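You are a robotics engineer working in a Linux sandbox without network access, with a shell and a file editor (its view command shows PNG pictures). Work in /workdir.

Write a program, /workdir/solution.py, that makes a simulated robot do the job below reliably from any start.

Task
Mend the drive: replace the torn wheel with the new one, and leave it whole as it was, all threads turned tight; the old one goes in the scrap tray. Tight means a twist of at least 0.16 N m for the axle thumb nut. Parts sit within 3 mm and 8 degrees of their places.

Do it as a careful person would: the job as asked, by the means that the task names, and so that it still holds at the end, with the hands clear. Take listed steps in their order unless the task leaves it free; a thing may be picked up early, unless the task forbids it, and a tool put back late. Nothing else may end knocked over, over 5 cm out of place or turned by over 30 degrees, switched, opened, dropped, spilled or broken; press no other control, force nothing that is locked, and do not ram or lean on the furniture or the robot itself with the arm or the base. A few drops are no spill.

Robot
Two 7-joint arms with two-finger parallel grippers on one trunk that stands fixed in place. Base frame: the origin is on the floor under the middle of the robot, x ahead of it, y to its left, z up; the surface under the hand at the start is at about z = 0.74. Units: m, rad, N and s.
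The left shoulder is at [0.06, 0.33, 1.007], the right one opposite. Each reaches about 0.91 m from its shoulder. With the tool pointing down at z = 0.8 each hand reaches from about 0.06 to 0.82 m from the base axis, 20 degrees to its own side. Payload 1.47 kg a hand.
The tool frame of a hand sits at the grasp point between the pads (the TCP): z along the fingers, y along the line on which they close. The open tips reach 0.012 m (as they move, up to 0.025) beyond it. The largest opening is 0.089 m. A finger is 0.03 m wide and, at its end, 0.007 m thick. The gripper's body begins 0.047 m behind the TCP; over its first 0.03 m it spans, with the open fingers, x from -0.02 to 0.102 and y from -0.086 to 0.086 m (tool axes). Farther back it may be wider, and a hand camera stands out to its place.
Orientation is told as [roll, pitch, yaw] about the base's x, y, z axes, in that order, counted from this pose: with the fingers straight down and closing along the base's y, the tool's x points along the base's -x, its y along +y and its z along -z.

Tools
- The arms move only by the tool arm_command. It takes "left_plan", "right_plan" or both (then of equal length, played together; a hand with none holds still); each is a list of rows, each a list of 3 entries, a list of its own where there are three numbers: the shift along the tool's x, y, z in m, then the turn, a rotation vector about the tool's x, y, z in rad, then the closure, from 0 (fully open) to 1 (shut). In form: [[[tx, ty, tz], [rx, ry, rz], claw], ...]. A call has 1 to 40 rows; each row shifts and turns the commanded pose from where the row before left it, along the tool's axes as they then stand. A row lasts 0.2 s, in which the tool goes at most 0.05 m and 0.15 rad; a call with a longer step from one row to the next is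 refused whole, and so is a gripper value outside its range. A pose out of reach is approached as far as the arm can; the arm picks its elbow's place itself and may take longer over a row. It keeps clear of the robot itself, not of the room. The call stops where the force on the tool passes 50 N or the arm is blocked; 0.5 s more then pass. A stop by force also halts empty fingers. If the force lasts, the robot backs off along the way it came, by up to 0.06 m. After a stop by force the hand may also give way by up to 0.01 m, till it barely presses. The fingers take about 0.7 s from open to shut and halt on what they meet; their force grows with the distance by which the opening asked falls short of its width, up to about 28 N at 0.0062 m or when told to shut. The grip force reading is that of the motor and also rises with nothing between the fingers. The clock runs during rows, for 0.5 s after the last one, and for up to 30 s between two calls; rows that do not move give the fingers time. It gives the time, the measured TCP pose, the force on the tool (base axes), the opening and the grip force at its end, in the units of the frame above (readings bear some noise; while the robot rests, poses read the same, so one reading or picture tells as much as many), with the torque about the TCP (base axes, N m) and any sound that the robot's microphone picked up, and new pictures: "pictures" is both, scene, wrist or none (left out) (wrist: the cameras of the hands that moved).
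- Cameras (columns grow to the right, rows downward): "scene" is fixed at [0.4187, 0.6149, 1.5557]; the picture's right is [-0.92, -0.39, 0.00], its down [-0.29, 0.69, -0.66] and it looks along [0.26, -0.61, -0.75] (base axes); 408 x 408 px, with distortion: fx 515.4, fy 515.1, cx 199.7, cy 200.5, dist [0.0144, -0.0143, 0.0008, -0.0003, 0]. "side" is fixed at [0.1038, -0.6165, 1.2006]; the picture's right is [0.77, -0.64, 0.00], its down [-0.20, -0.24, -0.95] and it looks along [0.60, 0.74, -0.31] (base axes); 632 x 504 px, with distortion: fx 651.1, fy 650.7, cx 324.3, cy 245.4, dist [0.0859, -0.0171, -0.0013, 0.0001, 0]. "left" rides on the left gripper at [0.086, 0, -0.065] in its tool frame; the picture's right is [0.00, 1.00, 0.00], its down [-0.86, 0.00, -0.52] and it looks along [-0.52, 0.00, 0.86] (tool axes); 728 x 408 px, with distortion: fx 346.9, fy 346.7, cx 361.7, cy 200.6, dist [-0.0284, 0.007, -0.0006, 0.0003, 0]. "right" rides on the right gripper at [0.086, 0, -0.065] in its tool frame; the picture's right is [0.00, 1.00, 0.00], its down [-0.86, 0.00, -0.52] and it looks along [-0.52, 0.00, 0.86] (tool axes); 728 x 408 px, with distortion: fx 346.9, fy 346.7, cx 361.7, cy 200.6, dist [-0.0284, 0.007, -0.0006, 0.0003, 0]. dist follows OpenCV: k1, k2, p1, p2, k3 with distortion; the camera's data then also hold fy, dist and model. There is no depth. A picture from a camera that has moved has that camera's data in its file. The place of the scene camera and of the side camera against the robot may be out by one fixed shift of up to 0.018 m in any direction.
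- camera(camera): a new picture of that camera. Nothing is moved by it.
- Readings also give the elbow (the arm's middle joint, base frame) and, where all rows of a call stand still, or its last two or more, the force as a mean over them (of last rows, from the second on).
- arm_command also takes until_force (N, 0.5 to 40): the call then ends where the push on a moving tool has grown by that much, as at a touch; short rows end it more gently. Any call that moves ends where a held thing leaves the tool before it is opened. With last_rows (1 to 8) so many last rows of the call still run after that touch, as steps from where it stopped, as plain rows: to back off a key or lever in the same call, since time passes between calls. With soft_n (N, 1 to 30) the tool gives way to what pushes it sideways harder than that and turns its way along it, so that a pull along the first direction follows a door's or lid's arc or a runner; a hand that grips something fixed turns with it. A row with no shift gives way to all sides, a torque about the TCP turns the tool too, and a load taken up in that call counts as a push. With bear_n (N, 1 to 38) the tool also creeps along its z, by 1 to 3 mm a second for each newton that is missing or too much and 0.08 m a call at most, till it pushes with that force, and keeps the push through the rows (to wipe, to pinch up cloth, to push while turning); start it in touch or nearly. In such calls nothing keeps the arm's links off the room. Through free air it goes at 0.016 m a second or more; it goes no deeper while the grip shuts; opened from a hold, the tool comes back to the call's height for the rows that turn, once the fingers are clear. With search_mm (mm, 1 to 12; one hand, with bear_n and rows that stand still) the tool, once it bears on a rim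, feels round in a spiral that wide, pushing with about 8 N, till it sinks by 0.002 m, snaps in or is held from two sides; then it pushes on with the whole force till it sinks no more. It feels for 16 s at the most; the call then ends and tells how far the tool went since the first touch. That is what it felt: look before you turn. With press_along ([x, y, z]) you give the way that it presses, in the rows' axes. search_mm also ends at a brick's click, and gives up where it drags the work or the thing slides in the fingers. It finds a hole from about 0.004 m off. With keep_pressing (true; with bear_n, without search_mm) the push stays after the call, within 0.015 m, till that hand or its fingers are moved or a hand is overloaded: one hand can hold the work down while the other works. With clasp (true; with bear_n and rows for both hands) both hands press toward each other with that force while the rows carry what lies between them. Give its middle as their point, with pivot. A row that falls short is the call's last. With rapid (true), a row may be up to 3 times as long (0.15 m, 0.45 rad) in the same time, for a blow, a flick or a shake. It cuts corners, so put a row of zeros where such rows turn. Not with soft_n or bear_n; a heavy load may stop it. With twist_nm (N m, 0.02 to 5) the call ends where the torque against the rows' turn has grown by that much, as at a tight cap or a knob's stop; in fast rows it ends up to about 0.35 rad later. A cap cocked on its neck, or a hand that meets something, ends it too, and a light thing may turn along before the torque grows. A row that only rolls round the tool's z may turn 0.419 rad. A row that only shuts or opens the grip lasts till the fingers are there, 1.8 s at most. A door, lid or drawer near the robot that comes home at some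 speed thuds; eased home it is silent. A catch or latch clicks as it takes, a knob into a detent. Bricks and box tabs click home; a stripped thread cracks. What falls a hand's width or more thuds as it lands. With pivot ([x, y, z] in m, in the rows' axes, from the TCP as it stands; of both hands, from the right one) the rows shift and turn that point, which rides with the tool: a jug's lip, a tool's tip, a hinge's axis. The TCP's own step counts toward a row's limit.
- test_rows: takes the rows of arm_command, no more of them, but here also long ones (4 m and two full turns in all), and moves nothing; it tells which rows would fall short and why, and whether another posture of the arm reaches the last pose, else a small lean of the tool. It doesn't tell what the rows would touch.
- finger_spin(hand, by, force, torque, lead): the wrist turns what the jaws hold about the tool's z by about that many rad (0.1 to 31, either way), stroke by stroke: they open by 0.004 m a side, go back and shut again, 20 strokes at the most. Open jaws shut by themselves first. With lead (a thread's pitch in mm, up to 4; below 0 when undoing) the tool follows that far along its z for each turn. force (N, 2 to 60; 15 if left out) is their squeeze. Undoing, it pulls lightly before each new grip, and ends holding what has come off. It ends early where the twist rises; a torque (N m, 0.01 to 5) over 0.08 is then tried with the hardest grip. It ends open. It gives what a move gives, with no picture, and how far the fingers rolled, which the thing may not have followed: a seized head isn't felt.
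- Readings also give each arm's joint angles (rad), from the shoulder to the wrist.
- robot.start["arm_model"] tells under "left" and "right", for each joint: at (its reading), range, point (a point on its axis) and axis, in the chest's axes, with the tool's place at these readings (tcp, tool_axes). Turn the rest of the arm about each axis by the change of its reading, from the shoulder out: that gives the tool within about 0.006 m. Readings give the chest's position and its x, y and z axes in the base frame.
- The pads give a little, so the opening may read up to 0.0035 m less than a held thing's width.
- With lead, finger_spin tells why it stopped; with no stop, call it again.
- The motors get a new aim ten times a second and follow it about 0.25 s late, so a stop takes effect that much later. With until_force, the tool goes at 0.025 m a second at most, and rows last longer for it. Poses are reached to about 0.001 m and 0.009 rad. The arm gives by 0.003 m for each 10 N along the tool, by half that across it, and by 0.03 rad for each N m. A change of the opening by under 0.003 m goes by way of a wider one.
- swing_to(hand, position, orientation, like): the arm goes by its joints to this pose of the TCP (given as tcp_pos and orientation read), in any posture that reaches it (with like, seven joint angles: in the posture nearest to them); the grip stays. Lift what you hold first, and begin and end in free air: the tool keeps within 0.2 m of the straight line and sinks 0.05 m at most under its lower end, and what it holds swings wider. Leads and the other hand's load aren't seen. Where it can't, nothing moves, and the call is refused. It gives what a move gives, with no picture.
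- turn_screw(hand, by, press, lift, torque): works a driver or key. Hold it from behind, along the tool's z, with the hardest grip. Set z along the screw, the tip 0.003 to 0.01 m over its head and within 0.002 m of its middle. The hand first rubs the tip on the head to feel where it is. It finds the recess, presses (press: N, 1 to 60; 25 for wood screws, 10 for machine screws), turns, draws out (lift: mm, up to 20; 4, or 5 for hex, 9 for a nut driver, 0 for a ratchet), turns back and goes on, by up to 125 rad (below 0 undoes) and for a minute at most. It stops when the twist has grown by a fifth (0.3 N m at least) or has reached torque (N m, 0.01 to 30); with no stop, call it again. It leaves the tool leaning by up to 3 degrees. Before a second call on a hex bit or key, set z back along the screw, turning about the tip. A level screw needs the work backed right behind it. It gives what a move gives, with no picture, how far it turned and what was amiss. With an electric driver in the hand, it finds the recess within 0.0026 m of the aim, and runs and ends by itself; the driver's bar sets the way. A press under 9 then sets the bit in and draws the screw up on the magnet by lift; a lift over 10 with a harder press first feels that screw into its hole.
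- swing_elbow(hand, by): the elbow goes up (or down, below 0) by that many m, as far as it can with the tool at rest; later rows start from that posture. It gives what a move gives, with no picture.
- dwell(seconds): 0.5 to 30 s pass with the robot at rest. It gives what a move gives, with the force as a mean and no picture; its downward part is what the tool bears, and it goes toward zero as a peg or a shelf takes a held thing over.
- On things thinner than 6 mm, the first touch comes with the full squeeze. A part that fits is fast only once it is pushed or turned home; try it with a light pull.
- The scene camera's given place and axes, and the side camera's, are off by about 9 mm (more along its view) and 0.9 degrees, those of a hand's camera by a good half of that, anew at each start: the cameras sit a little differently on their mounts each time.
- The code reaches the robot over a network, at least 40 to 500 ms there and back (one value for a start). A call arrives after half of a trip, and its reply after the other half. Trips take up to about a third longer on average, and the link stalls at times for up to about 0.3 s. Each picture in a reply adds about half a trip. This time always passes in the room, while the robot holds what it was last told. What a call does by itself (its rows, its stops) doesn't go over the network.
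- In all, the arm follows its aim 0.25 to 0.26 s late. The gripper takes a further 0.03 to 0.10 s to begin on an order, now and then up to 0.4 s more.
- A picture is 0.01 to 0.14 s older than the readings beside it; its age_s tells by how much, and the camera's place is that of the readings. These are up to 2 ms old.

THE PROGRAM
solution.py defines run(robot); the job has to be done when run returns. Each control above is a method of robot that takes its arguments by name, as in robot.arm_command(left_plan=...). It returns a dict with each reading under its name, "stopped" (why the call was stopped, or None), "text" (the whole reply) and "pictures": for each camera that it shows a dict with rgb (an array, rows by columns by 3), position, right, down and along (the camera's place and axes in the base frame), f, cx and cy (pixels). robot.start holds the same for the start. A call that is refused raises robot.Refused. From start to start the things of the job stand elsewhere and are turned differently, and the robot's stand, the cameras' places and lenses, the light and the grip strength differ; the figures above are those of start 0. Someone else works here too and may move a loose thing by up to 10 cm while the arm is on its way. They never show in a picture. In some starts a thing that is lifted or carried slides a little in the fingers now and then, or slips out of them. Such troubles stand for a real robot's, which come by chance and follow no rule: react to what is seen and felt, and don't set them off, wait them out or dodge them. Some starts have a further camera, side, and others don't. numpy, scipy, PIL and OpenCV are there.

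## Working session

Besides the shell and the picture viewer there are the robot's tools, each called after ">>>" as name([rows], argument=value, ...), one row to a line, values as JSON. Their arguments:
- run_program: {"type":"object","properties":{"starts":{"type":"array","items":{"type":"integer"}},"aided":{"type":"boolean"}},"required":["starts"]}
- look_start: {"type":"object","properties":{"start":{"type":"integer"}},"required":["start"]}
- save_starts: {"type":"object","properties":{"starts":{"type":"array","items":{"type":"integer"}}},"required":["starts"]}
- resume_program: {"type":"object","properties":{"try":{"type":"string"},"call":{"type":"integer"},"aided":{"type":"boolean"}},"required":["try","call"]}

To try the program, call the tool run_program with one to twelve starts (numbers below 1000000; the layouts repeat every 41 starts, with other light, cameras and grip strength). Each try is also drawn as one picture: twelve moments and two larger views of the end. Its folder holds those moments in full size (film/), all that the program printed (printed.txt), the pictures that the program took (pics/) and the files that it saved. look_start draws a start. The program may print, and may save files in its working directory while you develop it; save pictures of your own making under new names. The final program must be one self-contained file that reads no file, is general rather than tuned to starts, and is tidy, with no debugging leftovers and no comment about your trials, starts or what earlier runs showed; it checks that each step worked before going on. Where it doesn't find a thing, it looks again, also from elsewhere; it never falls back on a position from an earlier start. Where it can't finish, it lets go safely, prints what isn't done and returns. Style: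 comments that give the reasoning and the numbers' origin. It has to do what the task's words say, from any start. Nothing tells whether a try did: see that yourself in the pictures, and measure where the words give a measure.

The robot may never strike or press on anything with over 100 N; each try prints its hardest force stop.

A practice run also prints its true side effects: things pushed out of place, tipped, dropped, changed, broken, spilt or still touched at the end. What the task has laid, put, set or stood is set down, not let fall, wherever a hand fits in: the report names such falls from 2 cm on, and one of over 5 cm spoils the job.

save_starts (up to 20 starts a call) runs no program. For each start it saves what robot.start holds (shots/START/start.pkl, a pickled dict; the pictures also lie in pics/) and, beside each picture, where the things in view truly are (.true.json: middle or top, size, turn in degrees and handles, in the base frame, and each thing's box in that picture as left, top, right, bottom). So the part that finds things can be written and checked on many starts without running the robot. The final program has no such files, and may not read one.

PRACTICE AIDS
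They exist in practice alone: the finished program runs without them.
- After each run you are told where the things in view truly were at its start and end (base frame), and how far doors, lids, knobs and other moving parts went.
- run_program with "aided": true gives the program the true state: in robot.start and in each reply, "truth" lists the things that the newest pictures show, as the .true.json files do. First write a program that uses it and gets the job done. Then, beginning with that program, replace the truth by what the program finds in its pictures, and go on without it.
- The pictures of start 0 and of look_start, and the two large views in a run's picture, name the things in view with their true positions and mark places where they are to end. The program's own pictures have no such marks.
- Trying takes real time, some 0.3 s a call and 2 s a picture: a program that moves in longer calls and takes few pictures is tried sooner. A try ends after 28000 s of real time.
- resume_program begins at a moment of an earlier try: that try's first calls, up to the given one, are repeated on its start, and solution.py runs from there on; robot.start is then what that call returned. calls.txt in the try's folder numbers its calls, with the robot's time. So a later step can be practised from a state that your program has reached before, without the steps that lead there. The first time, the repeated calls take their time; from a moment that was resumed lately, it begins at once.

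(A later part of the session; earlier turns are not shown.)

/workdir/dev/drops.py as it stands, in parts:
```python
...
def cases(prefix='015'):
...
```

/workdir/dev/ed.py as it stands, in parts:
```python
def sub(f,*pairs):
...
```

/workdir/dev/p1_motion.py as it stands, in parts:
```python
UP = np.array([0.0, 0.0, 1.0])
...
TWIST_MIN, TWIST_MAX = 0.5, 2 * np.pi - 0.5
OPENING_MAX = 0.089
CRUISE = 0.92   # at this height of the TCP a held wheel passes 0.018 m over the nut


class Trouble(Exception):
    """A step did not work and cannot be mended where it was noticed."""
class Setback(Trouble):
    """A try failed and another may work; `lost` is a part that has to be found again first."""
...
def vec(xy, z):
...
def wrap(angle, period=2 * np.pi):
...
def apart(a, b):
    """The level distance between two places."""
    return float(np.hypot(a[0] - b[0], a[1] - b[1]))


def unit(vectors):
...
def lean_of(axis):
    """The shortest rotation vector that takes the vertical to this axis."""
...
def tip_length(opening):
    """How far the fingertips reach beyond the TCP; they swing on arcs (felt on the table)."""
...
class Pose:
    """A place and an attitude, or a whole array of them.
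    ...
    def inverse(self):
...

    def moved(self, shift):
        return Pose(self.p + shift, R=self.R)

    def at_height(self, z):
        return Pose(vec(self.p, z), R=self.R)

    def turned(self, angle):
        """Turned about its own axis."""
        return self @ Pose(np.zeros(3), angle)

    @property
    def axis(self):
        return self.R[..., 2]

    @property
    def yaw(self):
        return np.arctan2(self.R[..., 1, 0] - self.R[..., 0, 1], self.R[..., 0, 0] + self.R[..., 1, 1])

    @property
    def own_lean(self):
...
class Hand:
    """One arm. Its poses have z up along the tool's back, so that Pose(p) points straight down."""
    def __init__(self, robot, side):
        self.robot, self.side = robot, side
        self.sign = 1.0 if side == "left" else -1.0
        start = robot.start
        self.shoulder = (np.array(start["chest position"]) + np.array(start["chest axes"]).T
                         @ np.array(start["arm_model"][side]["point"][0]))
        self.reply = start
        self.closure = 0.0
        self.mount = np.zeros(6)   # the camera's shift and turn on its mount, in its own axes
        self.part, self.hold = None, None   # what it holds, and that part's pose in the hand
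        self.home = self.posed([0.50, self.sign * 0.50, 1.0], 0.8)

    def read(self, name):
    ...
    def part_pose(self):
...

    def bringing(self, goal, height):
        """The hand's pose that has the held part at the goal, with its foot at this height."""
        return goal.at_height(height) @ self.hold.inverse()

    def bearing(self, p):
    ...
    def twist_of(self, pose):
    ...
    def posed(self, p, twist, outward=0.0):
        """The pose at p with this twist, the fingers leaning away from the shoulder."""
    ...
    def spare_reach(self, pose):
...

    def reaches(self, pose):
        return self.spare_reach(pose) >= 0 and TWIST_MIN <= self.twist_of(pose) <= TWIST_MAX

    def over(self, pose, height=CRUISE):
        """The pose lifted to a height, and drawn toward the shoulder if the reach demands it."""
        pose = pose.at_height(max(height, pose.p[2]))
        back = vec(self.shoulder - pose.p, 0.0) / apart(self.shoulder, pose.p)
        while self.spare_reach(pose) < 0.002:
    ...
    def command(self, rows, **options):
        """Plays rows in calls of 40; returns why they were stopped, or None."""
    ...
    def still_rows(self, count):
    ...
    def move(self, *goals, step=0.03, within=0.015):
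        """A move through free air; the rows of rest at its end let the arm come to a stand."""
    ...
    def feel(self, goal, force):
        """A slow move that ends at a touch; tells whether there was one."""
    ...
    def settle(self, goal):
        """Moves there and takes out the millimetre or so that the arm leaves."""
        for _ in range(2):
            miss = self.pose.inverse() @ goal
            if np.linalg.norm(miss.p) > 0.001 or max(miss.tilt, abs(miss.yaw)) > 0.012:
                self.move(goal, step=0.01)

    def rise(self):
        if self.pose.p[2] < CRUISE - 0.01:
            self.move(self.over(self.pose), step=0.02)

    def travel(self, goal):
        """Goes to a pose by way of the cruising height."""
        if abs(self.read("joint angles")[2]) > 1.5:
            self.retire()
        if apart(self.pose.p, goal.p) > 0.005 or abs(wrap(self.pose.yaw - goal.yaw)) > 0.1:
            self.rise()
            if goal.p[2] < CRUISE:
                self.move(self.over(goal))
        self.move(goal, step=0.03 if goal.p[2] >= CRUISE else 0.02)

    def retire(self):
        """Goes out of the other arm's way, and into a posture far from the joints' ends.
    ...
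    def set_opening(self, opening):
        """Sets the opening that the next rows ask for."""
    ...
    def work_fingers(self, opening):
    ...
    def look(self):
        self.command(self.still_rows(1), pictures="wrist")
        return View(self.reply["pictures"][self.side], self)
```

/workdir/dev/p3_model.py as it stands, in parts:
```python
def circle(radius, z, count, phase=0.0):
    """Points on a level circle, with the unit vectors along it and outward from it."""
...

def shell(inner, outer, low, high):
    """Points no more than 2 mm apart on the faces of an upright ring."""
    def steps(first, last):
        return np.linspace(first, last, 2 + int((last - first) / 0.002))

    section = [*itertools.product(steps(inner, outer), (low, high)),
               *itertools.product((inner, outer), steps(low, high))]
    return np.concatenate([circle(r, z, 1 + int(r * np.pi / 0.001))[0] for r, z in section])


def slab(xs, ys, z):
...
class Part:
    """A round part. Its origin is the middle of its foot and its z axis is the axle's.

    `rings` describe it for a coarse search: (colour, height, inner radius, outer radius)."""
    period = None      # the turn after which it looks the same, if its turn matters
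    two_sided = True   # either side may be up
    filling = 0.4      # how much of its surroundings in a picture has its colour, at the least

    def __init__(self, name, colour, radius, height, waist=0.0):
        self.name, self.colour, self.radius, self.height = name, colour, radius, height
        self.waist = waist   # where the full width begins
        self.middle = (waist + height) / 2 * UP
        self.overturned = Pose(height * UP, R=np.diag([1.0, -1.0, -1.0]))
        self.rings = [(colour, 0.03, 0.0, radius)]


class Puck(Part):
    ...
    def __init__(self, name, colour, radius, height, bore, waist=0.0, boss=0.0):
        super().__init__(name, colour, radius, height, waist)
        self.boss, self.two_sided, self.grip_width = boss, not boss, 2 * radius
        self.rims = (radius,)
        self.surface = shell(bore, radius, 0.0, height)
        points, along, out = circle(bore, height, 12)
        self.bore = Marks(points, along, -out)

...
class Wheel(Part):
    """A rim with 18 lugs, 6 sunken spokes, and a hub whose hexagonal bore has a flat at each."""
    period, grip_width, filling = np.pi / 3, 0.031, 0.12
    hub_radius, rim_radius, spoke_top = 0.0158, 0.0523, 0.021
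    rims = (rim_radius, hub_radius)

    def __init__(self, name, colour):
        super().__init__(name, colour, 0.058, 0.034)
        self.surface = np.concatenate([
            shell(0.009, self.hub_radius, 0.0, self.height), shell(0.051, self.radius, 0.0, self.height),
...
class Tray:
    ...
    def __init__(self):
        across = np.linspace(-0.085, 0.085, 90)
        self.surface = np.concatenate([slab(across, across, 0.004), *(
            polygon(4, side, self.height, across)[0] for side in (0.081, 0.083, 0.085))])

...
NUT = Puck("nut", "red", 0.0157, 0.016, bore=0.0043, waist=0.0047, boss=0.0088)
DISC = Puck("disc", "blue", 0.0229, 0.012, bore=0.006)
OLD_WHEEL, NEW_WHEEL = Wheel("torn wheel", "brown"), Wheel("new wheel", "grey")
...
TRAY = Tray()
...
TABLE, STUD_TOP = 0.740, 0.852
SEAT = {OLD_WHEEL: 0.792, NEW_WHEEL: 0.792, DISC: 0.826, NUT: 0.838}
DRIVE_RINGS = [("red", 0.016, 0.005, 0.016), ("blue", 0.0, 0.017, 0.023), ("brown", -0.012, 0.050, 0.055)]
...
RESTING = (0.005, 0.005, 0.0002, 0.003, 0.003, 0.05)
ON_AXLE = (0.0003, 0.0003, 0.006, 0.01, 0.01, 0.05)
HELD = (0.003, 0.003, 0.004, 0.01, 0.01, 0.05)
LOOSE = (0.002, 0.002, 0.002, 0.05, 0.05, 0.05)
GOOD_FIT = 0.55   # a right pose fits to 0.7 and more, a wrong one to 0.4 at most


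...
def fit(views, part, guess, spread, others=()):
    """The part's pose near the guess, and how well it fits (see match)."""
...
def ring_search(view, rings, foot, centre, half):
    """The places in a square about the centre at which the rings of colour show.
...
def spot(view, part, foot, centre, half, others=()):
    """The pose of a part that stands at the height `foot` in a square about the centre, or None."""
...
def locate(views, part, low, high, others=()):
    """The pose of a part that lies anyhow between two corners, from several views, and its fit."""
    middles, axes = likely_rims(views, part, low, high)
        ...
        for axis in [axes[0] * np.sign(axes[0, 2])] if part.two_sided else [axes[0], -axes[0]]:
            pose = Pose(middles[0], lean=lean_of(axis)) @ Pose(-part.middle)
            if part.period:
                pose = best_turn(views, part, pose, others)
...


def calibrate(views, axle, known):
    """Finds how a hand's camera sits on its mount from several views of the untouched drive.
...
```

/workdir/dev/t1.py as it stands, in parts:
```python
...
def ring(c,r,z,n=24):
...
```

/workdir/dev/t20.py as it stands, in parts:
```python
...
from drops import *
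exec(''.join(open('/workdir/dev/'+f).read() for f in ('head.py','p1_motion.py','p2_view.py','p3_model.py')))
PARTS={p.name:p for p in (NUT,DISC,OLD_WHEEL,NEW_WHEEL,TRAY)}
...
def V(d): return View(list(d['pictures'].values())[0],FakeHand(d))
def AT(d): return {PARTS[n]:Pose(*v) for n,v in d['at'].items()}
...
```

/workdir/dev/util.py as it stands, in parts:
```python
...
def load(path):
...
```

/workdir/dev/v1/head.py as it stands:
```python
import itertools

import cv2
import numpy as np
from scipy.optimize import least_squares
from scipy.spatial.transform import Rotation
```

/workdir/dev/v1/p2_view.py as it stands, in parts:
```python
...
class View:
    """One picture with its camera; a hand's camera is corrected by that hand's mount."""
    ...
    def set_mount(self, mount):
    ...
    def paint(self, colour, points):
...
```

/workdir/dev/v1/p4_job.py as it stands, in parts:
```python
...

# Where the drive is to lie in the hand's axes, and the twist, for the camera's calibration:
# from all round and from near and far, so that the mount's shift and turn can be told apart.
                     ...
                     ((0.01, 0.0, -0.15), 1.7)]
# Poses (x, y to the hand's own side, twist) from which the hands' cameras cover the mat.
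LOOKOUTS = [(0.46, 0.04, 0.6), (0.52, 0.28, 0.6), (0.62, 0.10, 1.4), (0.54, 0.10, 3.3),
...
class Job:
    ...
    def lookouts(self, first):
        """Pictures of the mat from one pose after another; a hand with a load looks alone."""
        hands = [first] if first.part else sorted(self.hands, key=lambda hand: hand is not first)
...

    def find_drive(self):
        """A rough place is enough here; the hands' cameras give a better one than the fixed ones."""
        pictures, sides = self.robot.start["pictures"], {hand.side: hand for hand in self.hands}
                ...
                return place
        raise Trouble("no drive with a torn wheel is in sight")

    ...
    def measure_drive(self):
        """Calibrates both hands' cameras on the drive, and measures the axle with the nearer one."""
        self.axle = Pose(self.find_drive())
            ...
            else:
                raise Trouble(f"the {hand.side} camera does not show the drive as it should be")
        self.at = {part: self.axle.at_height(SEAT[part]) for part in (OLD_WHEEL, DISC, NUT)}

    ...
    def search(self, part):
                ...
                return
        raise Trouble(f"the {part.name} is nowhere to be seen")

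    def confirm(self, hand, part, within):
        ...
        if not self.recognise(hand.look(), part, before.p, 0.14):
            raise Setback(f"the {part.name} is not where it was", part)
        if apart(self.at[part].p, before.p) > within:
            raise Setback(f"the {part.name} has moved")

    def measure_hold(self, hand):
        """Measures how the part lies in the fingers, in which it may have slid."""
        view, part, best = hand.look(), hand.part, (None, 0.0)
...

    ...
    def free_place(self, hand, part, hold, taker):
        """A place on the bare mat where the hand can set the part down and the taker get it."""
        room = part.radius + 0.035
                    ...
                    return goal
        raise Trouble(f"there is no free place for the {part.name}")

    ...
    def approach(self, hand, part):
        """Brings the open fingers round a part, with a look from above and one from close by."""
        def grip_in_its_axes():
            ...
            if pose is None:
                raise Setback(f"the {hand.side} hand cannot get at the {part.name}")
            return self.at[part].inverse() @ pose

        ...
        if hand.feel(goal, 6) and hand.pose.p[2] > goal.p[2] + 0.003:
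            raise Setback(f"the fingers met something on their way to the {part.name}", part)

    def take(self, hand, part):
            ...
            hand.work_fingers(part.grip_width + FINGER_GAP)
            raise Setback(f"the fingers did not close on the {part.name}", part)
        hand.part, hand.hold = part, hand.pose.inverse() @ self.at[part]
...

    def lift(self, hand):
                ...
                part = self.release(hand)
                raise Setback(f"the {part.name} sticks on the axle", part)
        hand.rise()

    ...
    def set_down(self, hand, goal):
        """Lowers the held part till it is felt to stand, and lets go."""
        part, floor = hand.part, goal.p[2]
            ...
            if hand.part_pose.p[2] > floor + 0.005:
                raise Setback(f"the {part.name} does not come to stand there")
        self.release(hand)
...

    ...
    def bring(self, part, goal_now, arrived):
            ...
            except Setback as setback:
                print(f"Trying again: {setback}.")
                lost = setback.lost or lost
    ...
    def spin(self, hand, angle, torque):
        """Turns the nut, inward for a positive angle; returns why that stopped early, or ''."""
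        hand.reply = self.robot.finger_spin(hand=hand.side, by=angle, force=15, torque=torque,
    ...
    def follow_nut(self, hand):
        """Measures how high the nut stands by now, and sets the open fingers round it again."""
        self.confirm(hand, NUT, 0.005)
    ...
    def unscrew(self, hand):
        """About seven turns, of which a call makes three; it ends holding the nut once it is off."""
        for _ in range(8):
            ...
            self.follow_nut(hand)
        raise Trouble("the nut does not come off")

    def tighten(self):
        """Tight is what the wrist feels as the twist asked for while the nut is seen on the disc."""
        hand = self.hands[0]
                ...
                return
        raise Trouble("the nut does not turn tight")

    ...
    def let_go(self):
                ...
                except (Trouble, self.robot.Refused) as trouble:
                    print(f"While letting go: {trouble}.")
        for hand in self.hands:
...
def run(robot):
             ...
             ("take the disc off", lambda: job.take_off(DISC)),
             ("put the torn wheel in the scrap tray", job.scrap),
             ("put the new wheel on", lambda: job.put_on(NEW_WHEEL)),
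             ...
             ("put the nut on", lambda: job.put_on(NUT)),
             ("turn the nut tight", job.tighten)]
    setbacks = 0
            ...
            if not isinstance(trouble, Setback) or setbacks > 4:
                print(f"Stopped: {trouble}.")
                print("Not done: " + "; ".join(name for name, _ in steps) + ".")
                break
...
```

```bash
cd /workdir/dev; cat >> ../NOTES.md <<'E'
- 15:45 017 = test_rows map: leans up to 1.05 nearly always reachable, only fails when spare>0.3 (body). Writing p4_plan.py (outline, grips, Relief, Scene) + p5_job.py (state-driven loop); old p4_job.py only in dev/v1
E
python3 - <<'E'
from ed import sub
sub('head.py',('import itertools\n','import functools\nimport itertools\n'))
sub('p1_motion.py',
('''CRUISE = 0.92   # at this height of the TCP a held wheel passes 0.018 m over the nut
''',''),
('''    def moved(self, shift):''','''    def lowest(self, points):
        return (self.R[..., 2, :] @ points.T).min(-1) + self.p[..., 2]

    def moved(self, shift):'''),
('''    @property
    def axis(self):''','''    def angle_to(self, other):
        return np.arccos(np.clip((np.sum(self.R * other.R, (-2, -1)) - 1) / 2, -1, 1))

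    @property
    def axis(self):'''),
('''        self.part, self.hold = None, None   # what it holds, and that part's pose in the hand
''','''        self.part, self.hold = None, None   # what it holds, and that part's pose in the hand
        self.cruise = 0.92   # the height of the TCP at which it travels
'''),
('''    def bringing(self, goal, height):
        """The hand's pose that has the held part at the goal, with its foot at this height."""
        return goal.at_height(height) @ self.hold.inverse()
''','''    def bringing(self, goal):
        """The hand's pose that has the held part at the goal."""
        return goal @ self.hold.inverse()
'''),
('''    def reaches(self, pose):
        return self.spare_reach(pose) >= 0 and TWIST_MIN <= self.twist_of(pose) <= TWIST_MAX

    def over(self, pose, height=CRUISE):
        """The pose lifted to a height, and drawn toward the shoulder if the reach demands it."""
        pose = pose.at_height(max(height, pose.p[2]))
''','''    def over(self, pose):
        """The pose at the cruising height, drawn toward the shoulder if the reach demands it."""
        pose = pose.at_height(max(self.cruise, pose.p[2]))
'''),
('''            miss = self.pose.inverse() @ goal
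            if np.linalg.norm(miss.p) > 0.001 or max(miss.tilt, abs(miss.yaw)) > 0.012:
''','''            if np.linalg.norm(self.pose.p - goal.p) > 0.001 or self.pose.angle_to(goal) > 0.014:
'''),
('''        if self.pose.p[2] < CRUISE - 0.01:''','''        if self.pose.p[2] < self.cruise - 0.01:'''),
('''    def travel(self, goal):''','''    def travel(self, goal, within=0.015):'''),
('''        if apart(self.pose.p, goal.p) > 0.005 or abs(wrap(self.pose.yaw - goal.yaw)) > 0.1:
            self.rise()
            if goal.p[2] < CRUISE:
                self.move(self.over(goal))
        self.move(goal, step=0.03 if goal.p[2] >= CRUISE else 0.02)
''','''        if apart(self.pose.p, goal.p) > 0.005 or self.pose.angle_to(goal) > 0.1:
            self.rise()
            if goal.p[2] < self.cruise:
                self.move(self.over(goal))
        self.move(goal, step=0.03 if goal.p[2] >= self.cruise else 0.02, within=within)
'''),
('''    return float(np.hypot(a[0] - b[0], a[1] - b[1]))''','''    return np.linalg.norm(a[..., :2] - b[..., :2], axis=-1)'''))
sub('p3_model.py',
('''        self.surface = shell(bore, radius, 0.0, height)
''','''        self.grip_middle, self.grip_depth = self.middle, self.middle[2] - 0.002
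        self.surface = np.concatenate([shell(bore, radius, waist, height),
                                       shell(bore, max(boss, bore), 0.0, waist)])
'''),
('''        self.overturned = Pose(height * UP, R=np.diag([1.0, -1.0, -1.0]))
''',''),
('''    `rings` describe it for a coarse search: (colour, height, inner radius, outer radius)."""''',
'''    `rings` describe it for a coarse search: (colour, height, inner radius, outer radius).
    The pads meet it on both sides of `grip_middle`; with the fingertips `grip_depth` beyond
    that, they end 2 mm over the table or over the spokes."""'''),
('''    rims = (rim_radius, hub_radius)
''','''    rims = (rim_radius, hub_radius)
    grip_middle, grip_depth = 0.030 * UP, 0.007
'''),
('''def shell(inner, outer, low, high):
    """Points no more than 2 mm apart on the faces of an upright ring."""
    def steps(first, last):
        return np.linspace(first, last, 2 + int((last - first) / 0.002))

    section = [*itertools.product(steps(inner, outer), (low, high)),
               *itertools.product((inner, outer), steps(low, high))]
''','''def span(first, last, step=0.002):
    return np.linspace(first, last, 2 + int((last - first) / step))


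def shell(inner, outer, low, high):
    """Points no more than 2 mm apart on the faces of an upright ring."""
    section = [*itertools.product(span(inner, outer), (low, high)),
               *itertools.product((inner, outer), span(low, high))]
'''),
('''        across = np.linspace(-0.085, 0.085, 90)
''','''        across = span(-0.085, 0.085)
'''),
('''            pose = Pose(middles[0], lean=lean_of(axis)) @ Pose(-part.middle)
''','''            # A puck's turn does not show; it is taken so that its y axis is level.
            pose = Pose(middles[0], np.arctan2(axis[1], axis[0]), lean_of(axis)) @ Pose(-part.middle)
'''),
('''LOOSE = (0.002, 0.002, 0.002, 0.05, 0.05, 0.05)
GOOD_FIT = 0.55   # a right pose fits to 0.7 and more, a wrong one to 0.4 at most
''','''LOOSE = (0.002, 0.002, 0.002, 0.05, 0.05, 0.05)
GOOD_FIT = 0.55   # a right pose in plain sight fits to 0.7 and more, a wrong one to about 0.45
'''))
E
cat > p4_plan.py <<'E'


NUT_START = SEAT[NUT] + 0.008   # the nut sinks this far onto the stud before its thread takes
TRAY_FLOOR = TABLE + 0.004
STACK = [NEW_WHEEL, DISC, NUT]  # what the axle is to carry, from the bottom up
FINGER_GAP = 0.016              # how much wider than a part the fingers open for it
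CARD_BEHIND = 0.17              # the picture card stands at least this far behind the axle
REGRIP = 30.0                   # the cost of a further grip: more than all the others together


def is_level(part, pose):
    return pose.tilt * part.radius < 0.002


def is_square(hold):
    """On the axle the hand presses and turns about its own axis, so the part has to share it."""
    return (hold.tilt < 0.09) & (np.linalg.norm(hold.p[..., :2], axis=-1) < 0.005)


def lean_cost(poses):
    """The wrist comes near the table when the hand leans by more than 65 degrees."""
    return np.where(poses.tilt < 1.15, 4 * poses.tilt * (1 + poses.tilt), np.inf)


@functools.cache
def hand_outline(part):
    """Points 0.01 m apart on a hand that is open for a part: fingers, body, camera and wrist."""
    tip, half = -tip_length(part.grip_width), (part.grip_width + FINGER_GAP) / 2
    points = [slab(span(-0.035, 0.022, 0.01), span(-0.088, 0.088, 0.01), 0.047),
              slab(span(-0.11, -0.04, 0.01), span(-0.03, 0.03, 0.01), 0.047),
              slab((-0.035, 0.035), span(-0.07, 0.07, 0.01), 0.08),
              *(circle(0.055, z, 24)[0] for z in (0.11, 0.14, 0.19, 0.25))]
    for z in span(tip, 0.04, 0.01):
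        outer = half + np.interp(z, (tip + 0.01, tip + 0.017, 0.025), (0.008, 0.022, 0.04))
        points.append(slab(span(-0.015, 0.015, 0.01), (-outer, -half, half, outer), z))
    return np.concatenate(points)


def footings(part, hinge):
    """The poses in which a part may be let go on the mat, tipped about the hinge, and their costs.

    A wheel is laid flat. A puck settles flat by itself from 40 degrees off, and stays on its
    edge within 10. No hand can lean far enough to turn the nut over in one go, so on its edge
    it needs one more grip, and upside down two."""
    tips = np.radians([0] if isinstance(part, Wheel) else np.arange(-180, 180, 10))
    costs = np.full(len(tips), np.inf)
    for rest, slack, cost in ((0.0, 0.71, 0.0), (np.pi / 2, 0.18, REGRIP),
                              (np.pi, 0.71, 0.0 if part.two_sided else 2 * REGRIP)):
        off = np.abs(np.abs(tips) - rest)
        costs = np.where(off < slack, cost + 10 * off, costs)
    poses = Pose(np.zeros(3), lean=np.outer(tips, hinge))
    return poses.moved(-poses.place(part.middle) * (1 - UP) - np.outer(poses.lowest(part.surface), UP)), costs


@functools.cache
def grips(part):
    """The hand's poses in a part's axes when it grips it across, and their costs.

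    Hub and pucks have twelve flats, two of which the pads should meet squarely. The hand may
    lean about the closing line, and take less of the part or take it with a corner of the
    pads. The cost includes that of the best way to set the part down afterwards."""
    leans = np.radians(np.arange(-30, 31, 10) if isinstance(part, Wheel) else np.arange(-180, 180, 10))
    lean, aside, depth = np.array(list(itertools.product(
        leans, (0.0, -0.006, 0.006, -0.011, 0.011), (1.0, 0.6, 0.2)))).T
    closing = np.array([0.0, 1.0, 0.0])
    poses = (Pose(part.grip_middle, lean=np.outer(lean, closing))
             @ Pose(np.c_[aside, 0 * aside, tip_length(part.grip_width) - depth * part.grip_depth]))
    lying, costs = footings(part, closing)
    released = lying[:, None] @ poses
    costs = np.where(released.lowest(hand_outline(part)) > 0.001,
                     costs[:, None] + lean_cost(released), np.inf).min(0)
    costs += 150 * np.abs(aside) + 3 * (1 - depth) + 2 * ~is_square(poses.inverse())
    return Pose(np.zeros(3), np.arange(12)[:, None] * np.pi / 6) @ poses, costs


def fixtures(views, axle):
    """Points on the drive's body and on the card, which leans back by 22 degrees or more."""
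    plate = slab(span(-0.06, 0.06), span(-0.065, 0.065), 0.010)
    body = np.concatenate([plate, *(shell(0.0, radius, top, top) for radius, top in (
        (0.029, 0.048), (0.017, 0.052), (0.010, 0.0745), (0.006, 0.097), (0.004, STUD_TOP - TABLE))),
        *(shell(0.0, 0.005, 0.014, 0.014) + screw for screw in slab((-0.05, 0.05), (-0.055, 0.055), 0.0))])
    # The foot plate is turned so that it covers the least of what the pictures show as mat.
    turns = Pose(vec(axle.p, TABLE), np.radians(np.arange(0, 180, 2)))
    green = sum(view.paint("green", turns.place(plate[::3])).sum(1) for view in views)
    card = slab(span(0.0, 0.15), span(-0.08, 0.45), 0.0)
    card[:, 2] = np.minimum(2.5 * card[:, 0], 0.24)
    return np.concatenate([turns[np.argmin(green)].place(body),
                           card + vec(axle.p, TABLE) + (CARD_BEHIND, 0.0, 0.0)])


class Relief:
    """How high things stand on the table, on a grid of 2 mm."""

    def __init__(self, points):
        self.top = np.full((600, 800), TABLE)
        np.maximum.at(self.top, self.cells(points), points[:, 2])

    def cells(self, points):
        return (np.clip(np.rint(points[..., 0] / 0.002), 0, 599).astype(int),
                np.clip(np.rint(points[..., 1] / 0.002) + 400, 0, 799).astype(int))

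    def near(self, points, margin):
        """The height of the highest thing within the margin of each point."""
        kernel = cv2.getStructuringElement(cv2.MORPH_ELLIPSE, (1 + round(margin / 0.001),) * 2)
        return cv2.dilate(self.top, kernel)[self.cells(points)]

    def clears(self, points, margin):
        return np.all(points[..., 2] > self.near(points, margin) + 0.001, -1)


class Scene:
    """What is known of the things on the table, and what follows from it for the hands."""

    def __init__(self):
        self.axle = None      # its place, and the turn of its hexagon
        self.fixtures = None
        self.at = {}          # where each thing lies
        self.missing = {}     # the place near which each lost thing is to be looked for
        self.doubtful = set()   # parts that do not count as in place till they are put there anew
        self.tried = []       # the hand's poses in the tries since the last one that worked

    def note(self, part, pose):
        """Takes the noise out of a measured pose where the part plainly lies on a known face."""
        if part is not TRAY:
            floors = [TRAY_FLOOR if self.over_tray(pose) else TABLE]
            if is_level(part, pose):
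                centred = apart(pose.p, self.axle.p) < 0.004
                pose = Pose(vec((self.axle if centred else pose).p, pose.p[2]), pose.yaw)
                floors += [SEAT[part]] * bool(centred)
            for gap in pose.lowest(part.surface) - np.array(floors):
                if -0.004 < gap < 0.002:
                    pose = pose.moved(-gap * UP)
        self.at[part] = pose
        self.missing.pop(part, None)

    def lose(self, part, place):
        """Forgets where a thing lies; one that was in the hand has fallen near the place."""
        if part in self.at:
            place = self.at.pop(part).p
        else:
            self.doubtful.add(part)
        self.missing[part] = place

    # How things stand

    def over_axle(self, pose):
        return apart(pose.p, self.axle.p) < 0.001

    def over_tray(self, pose):
        return TRAY in self.at and np.abs(self.at[TRAY].inverse().place(pose.p)[:2]).max() < 0.085

    def is_seated(self, part, pose):
        return (self.over_axle(pose) and is_level(part, pose)
                and pose.p[2] < (NUT_START if part is NUT else SEAT[part]) + 0.0025)

    def is_flat(self, part, pose):
        """Whether it lies the right way up on the mat or on the tray's floor."""
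        return is_level(part, pose) and pose.p[2] < TRAY_FLOOR + 0.001

    @property
    def parts(self):
        """The parts that lie somewhere, from the lowest up."""
        return sorted((part for part in self.at if part is not TRAY), key=self.top_of)

    def top_of(self, part):
        return self.at[part].place(part.surface)[:, 2].max()

    @property
    def highest(self):
        """A fallen wheel that hangs on the stud by its spokes stands 0.055 m higher than that."""
        fallen = any(isinstance(part, Wheel) for part in self.missing)
        return max([STUD_TOP + (0.055 if fallen else 0.002), *map(self.top_of, self.parts)])

    @property
    def stack(self):
        return [part for part in self.parts
                if self.is_seated(part, self.at[part]) and part not in self.doubtful]

    @property
    def scrapped(self):
        pose = self.at.get(OLD_WHEEL)
        return (pose is not None and OLD_WHEEL not in self.doubtful
                and self.over_tray(pose) and self.is_flat(OLD_WHEEL, pose))

    @property
    def astray(self):
        """The parts that lie where they cannot stay, from the top down, and the lost ones."""
        placed = self.stack + [OLD_WHEEL] * bool(self.scrapped)
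        return [part for part in self.parts[::-1] if part not in placed and (
            self.over_tray(self.at[part]) or not self.is_flat(part, self.at[part]))] + list(self.missing)

    def wanted(self):
        """The parts of which one is to be moved next; none once all are in their places."""
        stack = self.stack
        if self.astray:
            return self.astray
        if stack != STACK[:len(stack)]:
            return stack[-1:]
        return STACK[len(stack):][:1] if self.scrapped else [OLD_WHEEL]

    def in_the_way_of(self, part):
        """The parts that may hide a lost one or keep the fingers from it, from the top down."""
        place, room = ((self.at[part].p, part.radius + 0.04) if part in self.at
                       else (self.missing[part], 0.1))
        near = [other for other in self.parts[::-1]
                if other is not part and apart(self.at[other].p, place) < other.radius + room]
        stack = self.stack
        return list(dict.fromkeys(stack[-1] if other in stack else other for other in near))

    def goal_of(self, part):
        """Where a part belongs, or None while it has to wait on the mat."""
        others = [other for other in self.astray if other is not part]
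        if part is OLD_WHEEL:
            taken = any(other in self.at and self.over_tray(self.at[other]) for other in others)
            return None if taken else self.at[TRAY].at_height(TRAY_FLOOR)
        stack = [*self.stack, part]
        if others or not self.scrapped or stack != STACK[:len(stack)]:
            return None
        return self.axle.at_height(NUT_START if part is NUT else SEAT[part])

    def covering(self, part, hand):
        """The other things, with their poses, that may stand between a hand's camera and this one."""
        stack = self.stack
        under = stack[:stack.index(part)] if part in stack else []
        others = [(other, pose) for other, pose in self.at.items() if other not in (part, *under)]
        return others + ([(hand.part, hand.part_pose)] if hand.part else [])

    # Choosing poses

    def points(self, but):
        return np.concatenate([self.fixtures, *(pose.place(other.surface)
                                                for other, pose in self.at.items() if other is not but)])

    def depth_of(self, part, pose):
        """How far a part has to go straight up to be over all that stands close to it."""
        points = pose.place(part.surface)
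        return Relief(self.points(part)).near(points, 0.008).max() + 0.003 - points[:, 2].min()

    def easiest(self, hand, part, place, poses, costs, held):
        """Of the hand's poses for gripping or letting go of a part at a place: the best and its cost.

        The hand comes and goes straight down and up, so the relief tells what it would meet."""
        spare = hand.spare_reach(poses.moved(max(self.depth_of(part, place), 0.03) * UP))
        twist = hand.twist_of(poses)
        # Upright; neither stretched nor close to the trunk; the camera on the robot's side;
        # little turning; and not as in a try that failed.
        costs = (costs + lean_cost(poses) + 80 * np.maximum(0.012 - spare, 0) + 20 * np.maximum(spare - 0.25, 0)
                 - 0.3 * np.cos(twist) + 0.1 * np.abs(twist - hand.twist)
                 + sum(1.5 * ((poses.angle_to(pose) < 0.35) & (apart(poses.p, pose.p) < 0.03))
                       for pose in self.tried))
        which = np.nonzero(np.isfinite(costs) & (spare > 0) & (twist > TWIST_MIN) & (twist < TWIST_MAX))
        if not len(which[0]):
            return None, np.inf
        poses, costs, around = poses[which], costs[which], self.points(part)
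        # A held part may have slid deeper in, so the fingertips may touch down 4 mm before it.
        outline = poses.place(hand_outline(part)) + held * 0.005 * UP
        solid = around if held else np.concatenate([around, place.place(part.surface)])
        costs[~Relief(solid).clears(outline, 0.002)] = np.inf
        costs += sum(0.4 * ~Relief(around).clears(outline, margin) for margin in (0.006, 0.012, 0.018))
        best = np.argmin(costs)
        return (poses[best] if np.isfinite(costs[best]) else None), costs[best]

    def grip(self, hand, part, pose):
        """The hand's pose for taking a part that lies like this, or None, and its cost."""
        poses, costs = grips(part)
        if part is NUT and self.is_seated(NUT, pose):
            costs = np.where(is_square(poses.inverse()), costs, np.inf)
        return self.easiest(hand, part, pose, pose @ poses, costs, held=False)

    def landing(self, hand, part, hold, place):
        """The pose in which a part that is held like this is best let go at a place, or None."""
        if place is None or self.over_axle(place) and not is_square(hold):
            return None
        lying, costs = footings(part, unit(hold.R[1] * (1 - UP)))
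        count = 18
        if self.over_axle(place):
            costs = np.where(lying.tilt < 0.01, costs, np.inf)
            count = 6 if part.period else count
        goals = place @ Pose(np.zeros(3), np.arange(count)[:, None] * 2 * np.pi / count) @ lying
        pose, _ = self.easiest(hand, part, place, goals @ hold.inverse(), costs, held=True)
        return pose and pose @ hold

    def helps(self, hand, part, hold, place, taker):
        """Whether the hand can leave a part there so that the taker then gets a better grip."""
        goal = self.landing(hand, part, hold, place)
        if goal is None:
            return False
        quarters = round(goal.tilt / (np.pi / 2))
        if quarters == 0 or quarters == 2 and part.two_sided:
            grip, _ = self.grip(taker, part, place)
            return grip is not None and is_square(grip.inverse() @ place)
        return self.grip(taker, part, goal)[1] < quarters * REGRIP
E
cat > p5_job.py <<'E'


PITCH = 1.25        # mm
TIGHTEN_TO = 0.26   # N m: the 0.16 asked, and four times the torque reading's noise
MAT_MIDDLE, MAT_HALF = np.array([0.6, 0.0]), 0.56
NUT_GRIP = NUT.grip_middle + (tip_length(NUT.grip_width) - NUT.grip_depth) * UP   # the TCP over its foot

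# Where the drive is to lie in the hand's axes, and the twist, for the camera's calibration:
# from all round and from near and far, so that the mount's shift and turn can be told apart.
CALIBRATION_VIEWS = [((0.0, 0.0, -0.085), 0.6), ((0.03, 0.055, -0.10), 1.3),
                     ((-0.03, -0.05, -0.07), 2.2), ((0.0, 0.0, -0.05), 3.3),
                     ((0.01, 0.0, -0.15), 1.7)]
# Poses (x, y to the hand's own side, twist) from which the hands' cameras cover the mat.
LOOKOUTS = [(0.46, 0.04, 0.6), (0.52, 0.28, 0.6), (0.62, 0.10, 1.4), (0.54, 0.10, 3.3),
            (0.60, 0.30, 4.6)]


class Job:
    """The repair: the hands look, and do what the state of the scene calls for."""

    def __init__(self, robot):
        self.robot = robot
        self.hands = [Hand(robot, "left"), Hand(robot, "right")]   # later: nearest to the drive first
        self.active = None
        self.scene = Scene()
        self.tight = False

    def use(self, hand):
        """Only one hand at a time is over the work, and it passes 0.016 m over the highest thing.

        A wheel that is held level reaches 0.05 m under the TCP, one held aslant farther."""
        for each in self.hands:
            hang = each.pose.p[2] - each.part_pose.lowest(each.part.surface) if each.part else 0.0
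            each.cruise = self.scene.highest + 0.016 + max(hang, 0.05)
        if self.active not in (None, hand):
            self.active.retire()
        self.active = hand
        return hand

    def nearest_hand(self, place):
        return min(self.hands, key=lambda hand: apart(hand.shoulder, place))

    # Finding things

    def lookouts(self, first):
        """Pictures of the mat from one pose after another; a hand with a load looks alone."""
        hands = [first] if first.part else sorted(self.hands, key=lambda hand: hand is not first)
        for poses in (LOOKOUTS[:2], LOOKOUTS[2:]):
            for hand, (x, y, twist) in itertools.product(hands, poses):
                if not hand.part:
                    hand.set_opening(OPENING_MAX)
                self.use(hand).travel(hand.posed([x, hand.sign * y, 1.0], twist), within=0.06)
                yield hand.look()

    def find_drive(self):
        """A rough place is enough here; the hands' cameras give a better one than the fixed ones."""
        pictures, sides = self.robot.start["pictures"], {hand.side: hand for hand in self.hands}
        views = [View(pictures[name], sides.get(name))
                 for name in sorted(pictures, key=lambda name: name not in sides)]
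        for hand in self.hands:
            hand.retire()
        for view in itertools.chain(views, self.lookouts(self.hands[0])):
            for place in ring_search(view, DRIVE_RINGS, SEAT[NUT], MAT_MIDDLE, MAT_HALF):
                return place
        raise Trouble("no drive with a torn wheel is in sight")

    def calibration_views(self, hand, axle):
        self.use(hand)
        nut = vec(axle.p, SEAT[NUT] + NUT.height / 2)
        for offset, twist in CALIBRATION_VIEWS:
            poses = (hand.posed(nut, twist, outward) for outward in np.arange(0.0, 0.5, 0.05))
            for pose in (pose.moved(-pose.R @ offset) for pose in poses):
                if hand.spare_reach(pose) > 0.01:
                    hand.move(pose, within=0.06)
                    yield hand.look()
                    break

    def measure_drive(self):
        """Calibrates both hands' cameras on the drive, and measures the axle with the nearer one."""
        axle = Pose(self.find_drive())
        self.hands.sort(key=lambda hand: apart(hand.shoulder, axle.p))
        for hand in self.hands:
            views = []
            for _ in range(2):
                views += self.calibration_views(hand, axle)
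                hand.mount, measured, share = calibrate(views, axle, hand is not self.hands[0])
                if hand is self.hands[0]:
                    axle = measured
                if share > GOOD_FIT:
                    break
            else:
                raise Trouble(f"the {hand.side} camera does not show the drive as it should be")
        self.scene.axle, self.scene.fixtures = axle, fixtures(views, axle)
        for part in (OLD_WHEEL, DISC, NUT):
            self.scene.note(part, axle.at_height(SEAT[part]))

    def recognise(self, view, part, centre, half):
        """Looks for a thing where it was, then flat on the mat and in the tray; notes it if it is there."""
        others, pose = self.scene.covering(part, view.hand), self.scene.at.get(part)
        if pose:
            level = part is TRAY or is_level(part, pose)
            spread = LOOSE if not level else ON_AXLE if self.scene.over_axle(pose) else RESTING
            pose, share = fit([view], part, pose, spread, others)
            if share < GOOD_FIT:
                pose = None
            if not pose and not level:
                return False   # one view does not tell well enough how it has come to lie
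        for foot in (TABLE, TRAY_FLOOR)[:1 if part is TRAY else 2]:
            pose = pose or spot(view, part, foot, centre, half, others)
        if pose:
            self.scene.note(part, pose)
        return pose is not None

    def survey(self, things):
        for view in self.lookouts(self.active):
            things = [thing for thing in things if not self.recognise(view, thing, MAT_MIDDLE, MAT_HALF)]
            if not things:
                return
        raise Trouble(f"the {things[0].name} is nowhere to be seen")

    def inspect(self, part, place):
        """Looks at a place from four sides for a part that may lie anyhow within 0.15 m of it."""
        back = self.scene.axle.p[0] + CARD_BEHIND
        middle = vec((np.clip(place[0], 0.33, back - 0.05), place[1]), TABLE)
        hand, views = self.use(self.nearest_hand(place)), []
        hand.set_opening(OPENING_MAX)
        for twist in sorted((0.6, 2.0, 3.4, 4.8), reverse=bool(hand.twist > 2.7)):
            hand.travel(hand.over(hand.posed(middle, twist)), within=0.06)
            views.append(hand.look())
        pose, share = locate(views, part, middle[:2] - 0.15, np.minimum(middle[:2] + 0.15, (back, np.inf)),
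                             self.scene.covering(part, hand))
        if share > GOOD_FIT:
            self.scene.note(part, pose)
        return share > GOOD_FIT

    def search(self, part):
        """Looks where a part was lost, then wherever its colour shows, then round drive and tray."""
        scene, inspected = self.scene, []
        patches = (place for view in self.lookouts(self.active)
                   for place in ring_search(view, part.rings, TABLE, MAT_MIDDLE, MAT_HALF)[:3]
                   if place[0] < scene.axle.p[0] + CARD_BEHIND
                   and apart(self.nearest_hand(place).shoulder, place) < 0.8)
        for place in itertools.chain([scene.missing[part]], patches, [scene.axle.p, scene.at[TRAY].p]):
            if all(apart(place, other) > 0.05 for other in inspected):
                inspected.append(place)
                if self.inspect(part, place):
                    return

    def confirm(self, hand, part, within):
        """Measures a thing anew from close by; it must be where it was believed to be."""
        before = self.scene.at[part]
        if not self.recognise(hand.look(), part, before.p, 0.14):
            raise Setback(f"the {part.name} is not where it was", part)
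        if apart(self.scene.at[part].p, before.p) > within:
            raise Setback(f"the {part.name} has moved")

    def measure_hold(self, hand, spread=HELD):
        """Measures how the part lies in the fingers, in which it may have slid."""
        view, part, best = hand.look(), hand.part, (None, 0.0)
        for drop in (0.0, 0.004, 0.008, -0.004, 0.012):
            found = fit([view], part, hand.part_pose.moved(-drop * UP), spread)
            best = max(best, found, key=lambda entry: entry[1])
            if best[1] > 0.7:
                break
        if best[1] > GOOD_FIT - 0.1:
            hand.hold = hand.pose.inverse() @ best[0]

    # Choosing the way

    def choose_hand(self, part):
        """The hand that is to take a part and how the part will lie in it, or None."""
        scene, choices = self.scene, []
        for rank, hand in enumerate(self.hands if part in scene.at else ()):
            grip, cost = scene.grip(hand, part, scene.at[part])
            if grip:
                hold = grip.inverse() @ scene.at[part]
                direct = scene.landing(hand, part, hold, scene.goal_of(part))
                choices.append((cost + rank + (0 if direct else 2), hand, hold))
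        return min(choices, key=lambda choice: choice[0])[1:] if choices else None

    def free_place(self, hand, part, hold, taker):
        """A place on the bare mat where the hand can set the part down and the taker get it."""
        scene = self.scene
        cells = slab(span(0.36, 0.74, 0.02), span(-0.48, 0.48, 0.02), TABLE)
        patch = np.concatenate([circle(r, 0.0, 24)[0] for r in np.linspace(0.01, part.radius + 0.035, 5)])
        cells = cells[(apart(cells, scene.axle.p) > 0.11 + part.radius) & (apart(cells, taker.shoulder) < 0.66)
                      & Relief(scene.points(part)).clears(cells[:, None] + patch + 0.002 * UP, 0.004)]
        # Near the drive, for a short way; not nearer than 0.48 m to the shoulder if it can be
        # helped, since the arm is cramped there.
        cells = cells[np.argsort(apart(cells, scene.axle.p)
                                 + 2 * np.maximum(0.48 - apart(cells, taker.shoulder), 0))]
        green = np.zeros((len(cells), len(patch)), bool)
        for view in self.lookouts(hand):
            before = green.all(1)
            green |= view.paint("green", cells[:, None] + patch) > 0.5
            for cell in cells[green.all(1) & ~before]:
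                if scene.helps(hand, part, hold, Pose(cell), taker):
                    return Pose(cell)
        raise Trouble(f"there is no free place for the {part.name}")

    def next_stop(self, hand, part, hold):
        """The part's goal, or a place on the mat from which the hand nearest to that can go on."""
        goal = self.scene.goal_of(part)
        if self.scene.landing(hand, part, hold, goal):
            return goal
        return self.free_place(hand, part, hold, self.nearest_hand((goal or self.scene.axle).p))

    # Handling

    def approach(self, hand, part):
        """Brings the open fingers round a part, with a look from above and one from close by."""
        def best_grip():
            pose, _ = scene.grip(hand, part, scene.at[part])
            if pose is None:
                raise Setback(f"the {hand.side} hand cannot get at the {part.name}")
            return pose

        scene = self.scene
        self.look_down(self.use(hand), part, best_grip().yaw, 0.015)
        goal = best_grip()
        scene.tried.append(goal)
        grip = scene.at[part].inverse() @ goal
        above = (scene.top_of(part) + 0.012 - goal.lowest(hand_outline(part))) * UP
        hand.set_opening(part.grip_width + FINGER_GAP)
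        hand.travel(goal.moved(above))
        self.confirm(hand, part, 0.005)
        goal = scene.at[part] @ grip
        hand.settle(goal.moved(above))
        if hand.feel(goal, 6) and hand.pose.p[2] > goal.p[2] + 0.003:
            raise Setback(f"the fingers met something on their way to the {part.name}", part)

    def look_down(self, hand, part, yaw, within):
        hand.set_opening(OPENING_MAX)
        hand.travel(hand.over(Pose(self.scene.at[part].p, yaw)), within=0.06)
        self.confirm(hand, part, within)

    def take(self, hand, part):
        scene = self.scene
        self.approach(hand, part)
        if part is NUT and scene.is_seated(NUT, scene.at[NUT]):
            self.unscrew(hand)
        hand.work_fingers(0.0)
        if abs(hand.opening - part.grip_width) > 0.004:
            hand.work_fingers(part.grip_width + FINGER_GAP)
            raise Setback(f"the fingers did not close on the {part.name}", part)
        pose = scene.at.pop(part)
        scene.doubtful.discard(part)
        hand.part, hand.hold = part, hand.pose.inverse() @ pose
        self.lift(hand)
        if not is_level(part, pose):
            self.measure_hold(hand, LOOSE)   # the pads turn it a little as they close

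    def lift(self, hand):
        """Straight up and gently till the part is off the stud or out of a corner, then on up."""
        part = hand.part
        free = hand.pose.moved(self.scene.depth_of(part, hand.part_pose) * UP)
        for _ in range(3):
            if free.p[2] < hand.pose.p[2] + 0.004 or not hand.feel(free, 10):
                break
        else:
            self.release(hand, hand.part_pose)
            raise Setback(f"the {part.name} sticks", part)
        self.use(hand).rise()

    def release(self, hand, pose):
        """Lets go of the held part, which then lies in this pose, and draws the hand up."""
        part, hand.part = hand.part, None
        self.scene.note(part, pose)
        hand.work_fingers(part.grip_width + FINGER_GAP)
        self.use(hand).rise()

    def deliver(self, hand, place):
        """Carries the held part to a place, leaves it there and looks whether it stays."""
        scene, part = self.scene, hand.part
        goal = scene.landing(hand, part, hand.hold, place)
        if goal is None:
            raise Setback(f"the {part.name} cannot be brought to its place like this")
        scene.tried.append(hand.bringing(goal))
        self.use(hand).travel(hand.over(hand.bringing(goal)))
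        self.measure_hold(hand)
        if scene.over_tray(place):
            self.confirm(hand, TRAY, 0.01)
            goal = Pose(vec(scene.at[TRAY].p, TRAY_FLOOR), goal.yaw)
        if not scene.over_axle(place):
            self.set_down(hand, goal)
        elif not self.slip_on(hand, goal):
            print(f"The {part.name} does not go on as it is held; it is set down and taken anew.")
            return self.deliver(hand, self.free_place(hand, part, hand.hold, hand))
        scene.tried.clear()
        if is_level(part, goal):
            self.look_down(hand, part, hand.pose.yaw, 0.01)
        else:
            scene.lose(part, goal.p)   # it may have toppled or rolled

    def set_down(self, hand, goal):
        """Lowers the held part till it is felt to stand, and lets go."""
        def gap():
            return hand.part_pose.lowest(part.surface) - goal.lowest(part.surface)

        part = hand.part
        hand.move(hand.bringing(goal.moved(0.035 * UP)), step=0.02)   # over the tray's wall
        touched = hand.feel(hand.bringing(goal.moved(-0.008 * UP)), 3)
        if not touched or gap() > 0.003:
            self.measure_hold(hand)
            if gap() > 0.006:
                raise Setback(f"the {part.name} does not come to stand there")
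        self.release(hand, goal)

    def slip_on(self, hand, aim):
        """Lowers the held part over the stud and down to its seat, and lets go; tells if it could."""
        # The hexagon has 0.06 rad of play each way, so further tries are turned by that much.
        for turned in (0.0, 0.0, 0.06, -0.06):
            goal = aim.turned(turned)
            hand.settle(hand.bringing(goal.at_height(STUD_TOP + 0.005)))
            self.measure_hold(hand)
            if not is_square(hand.hold):
                break
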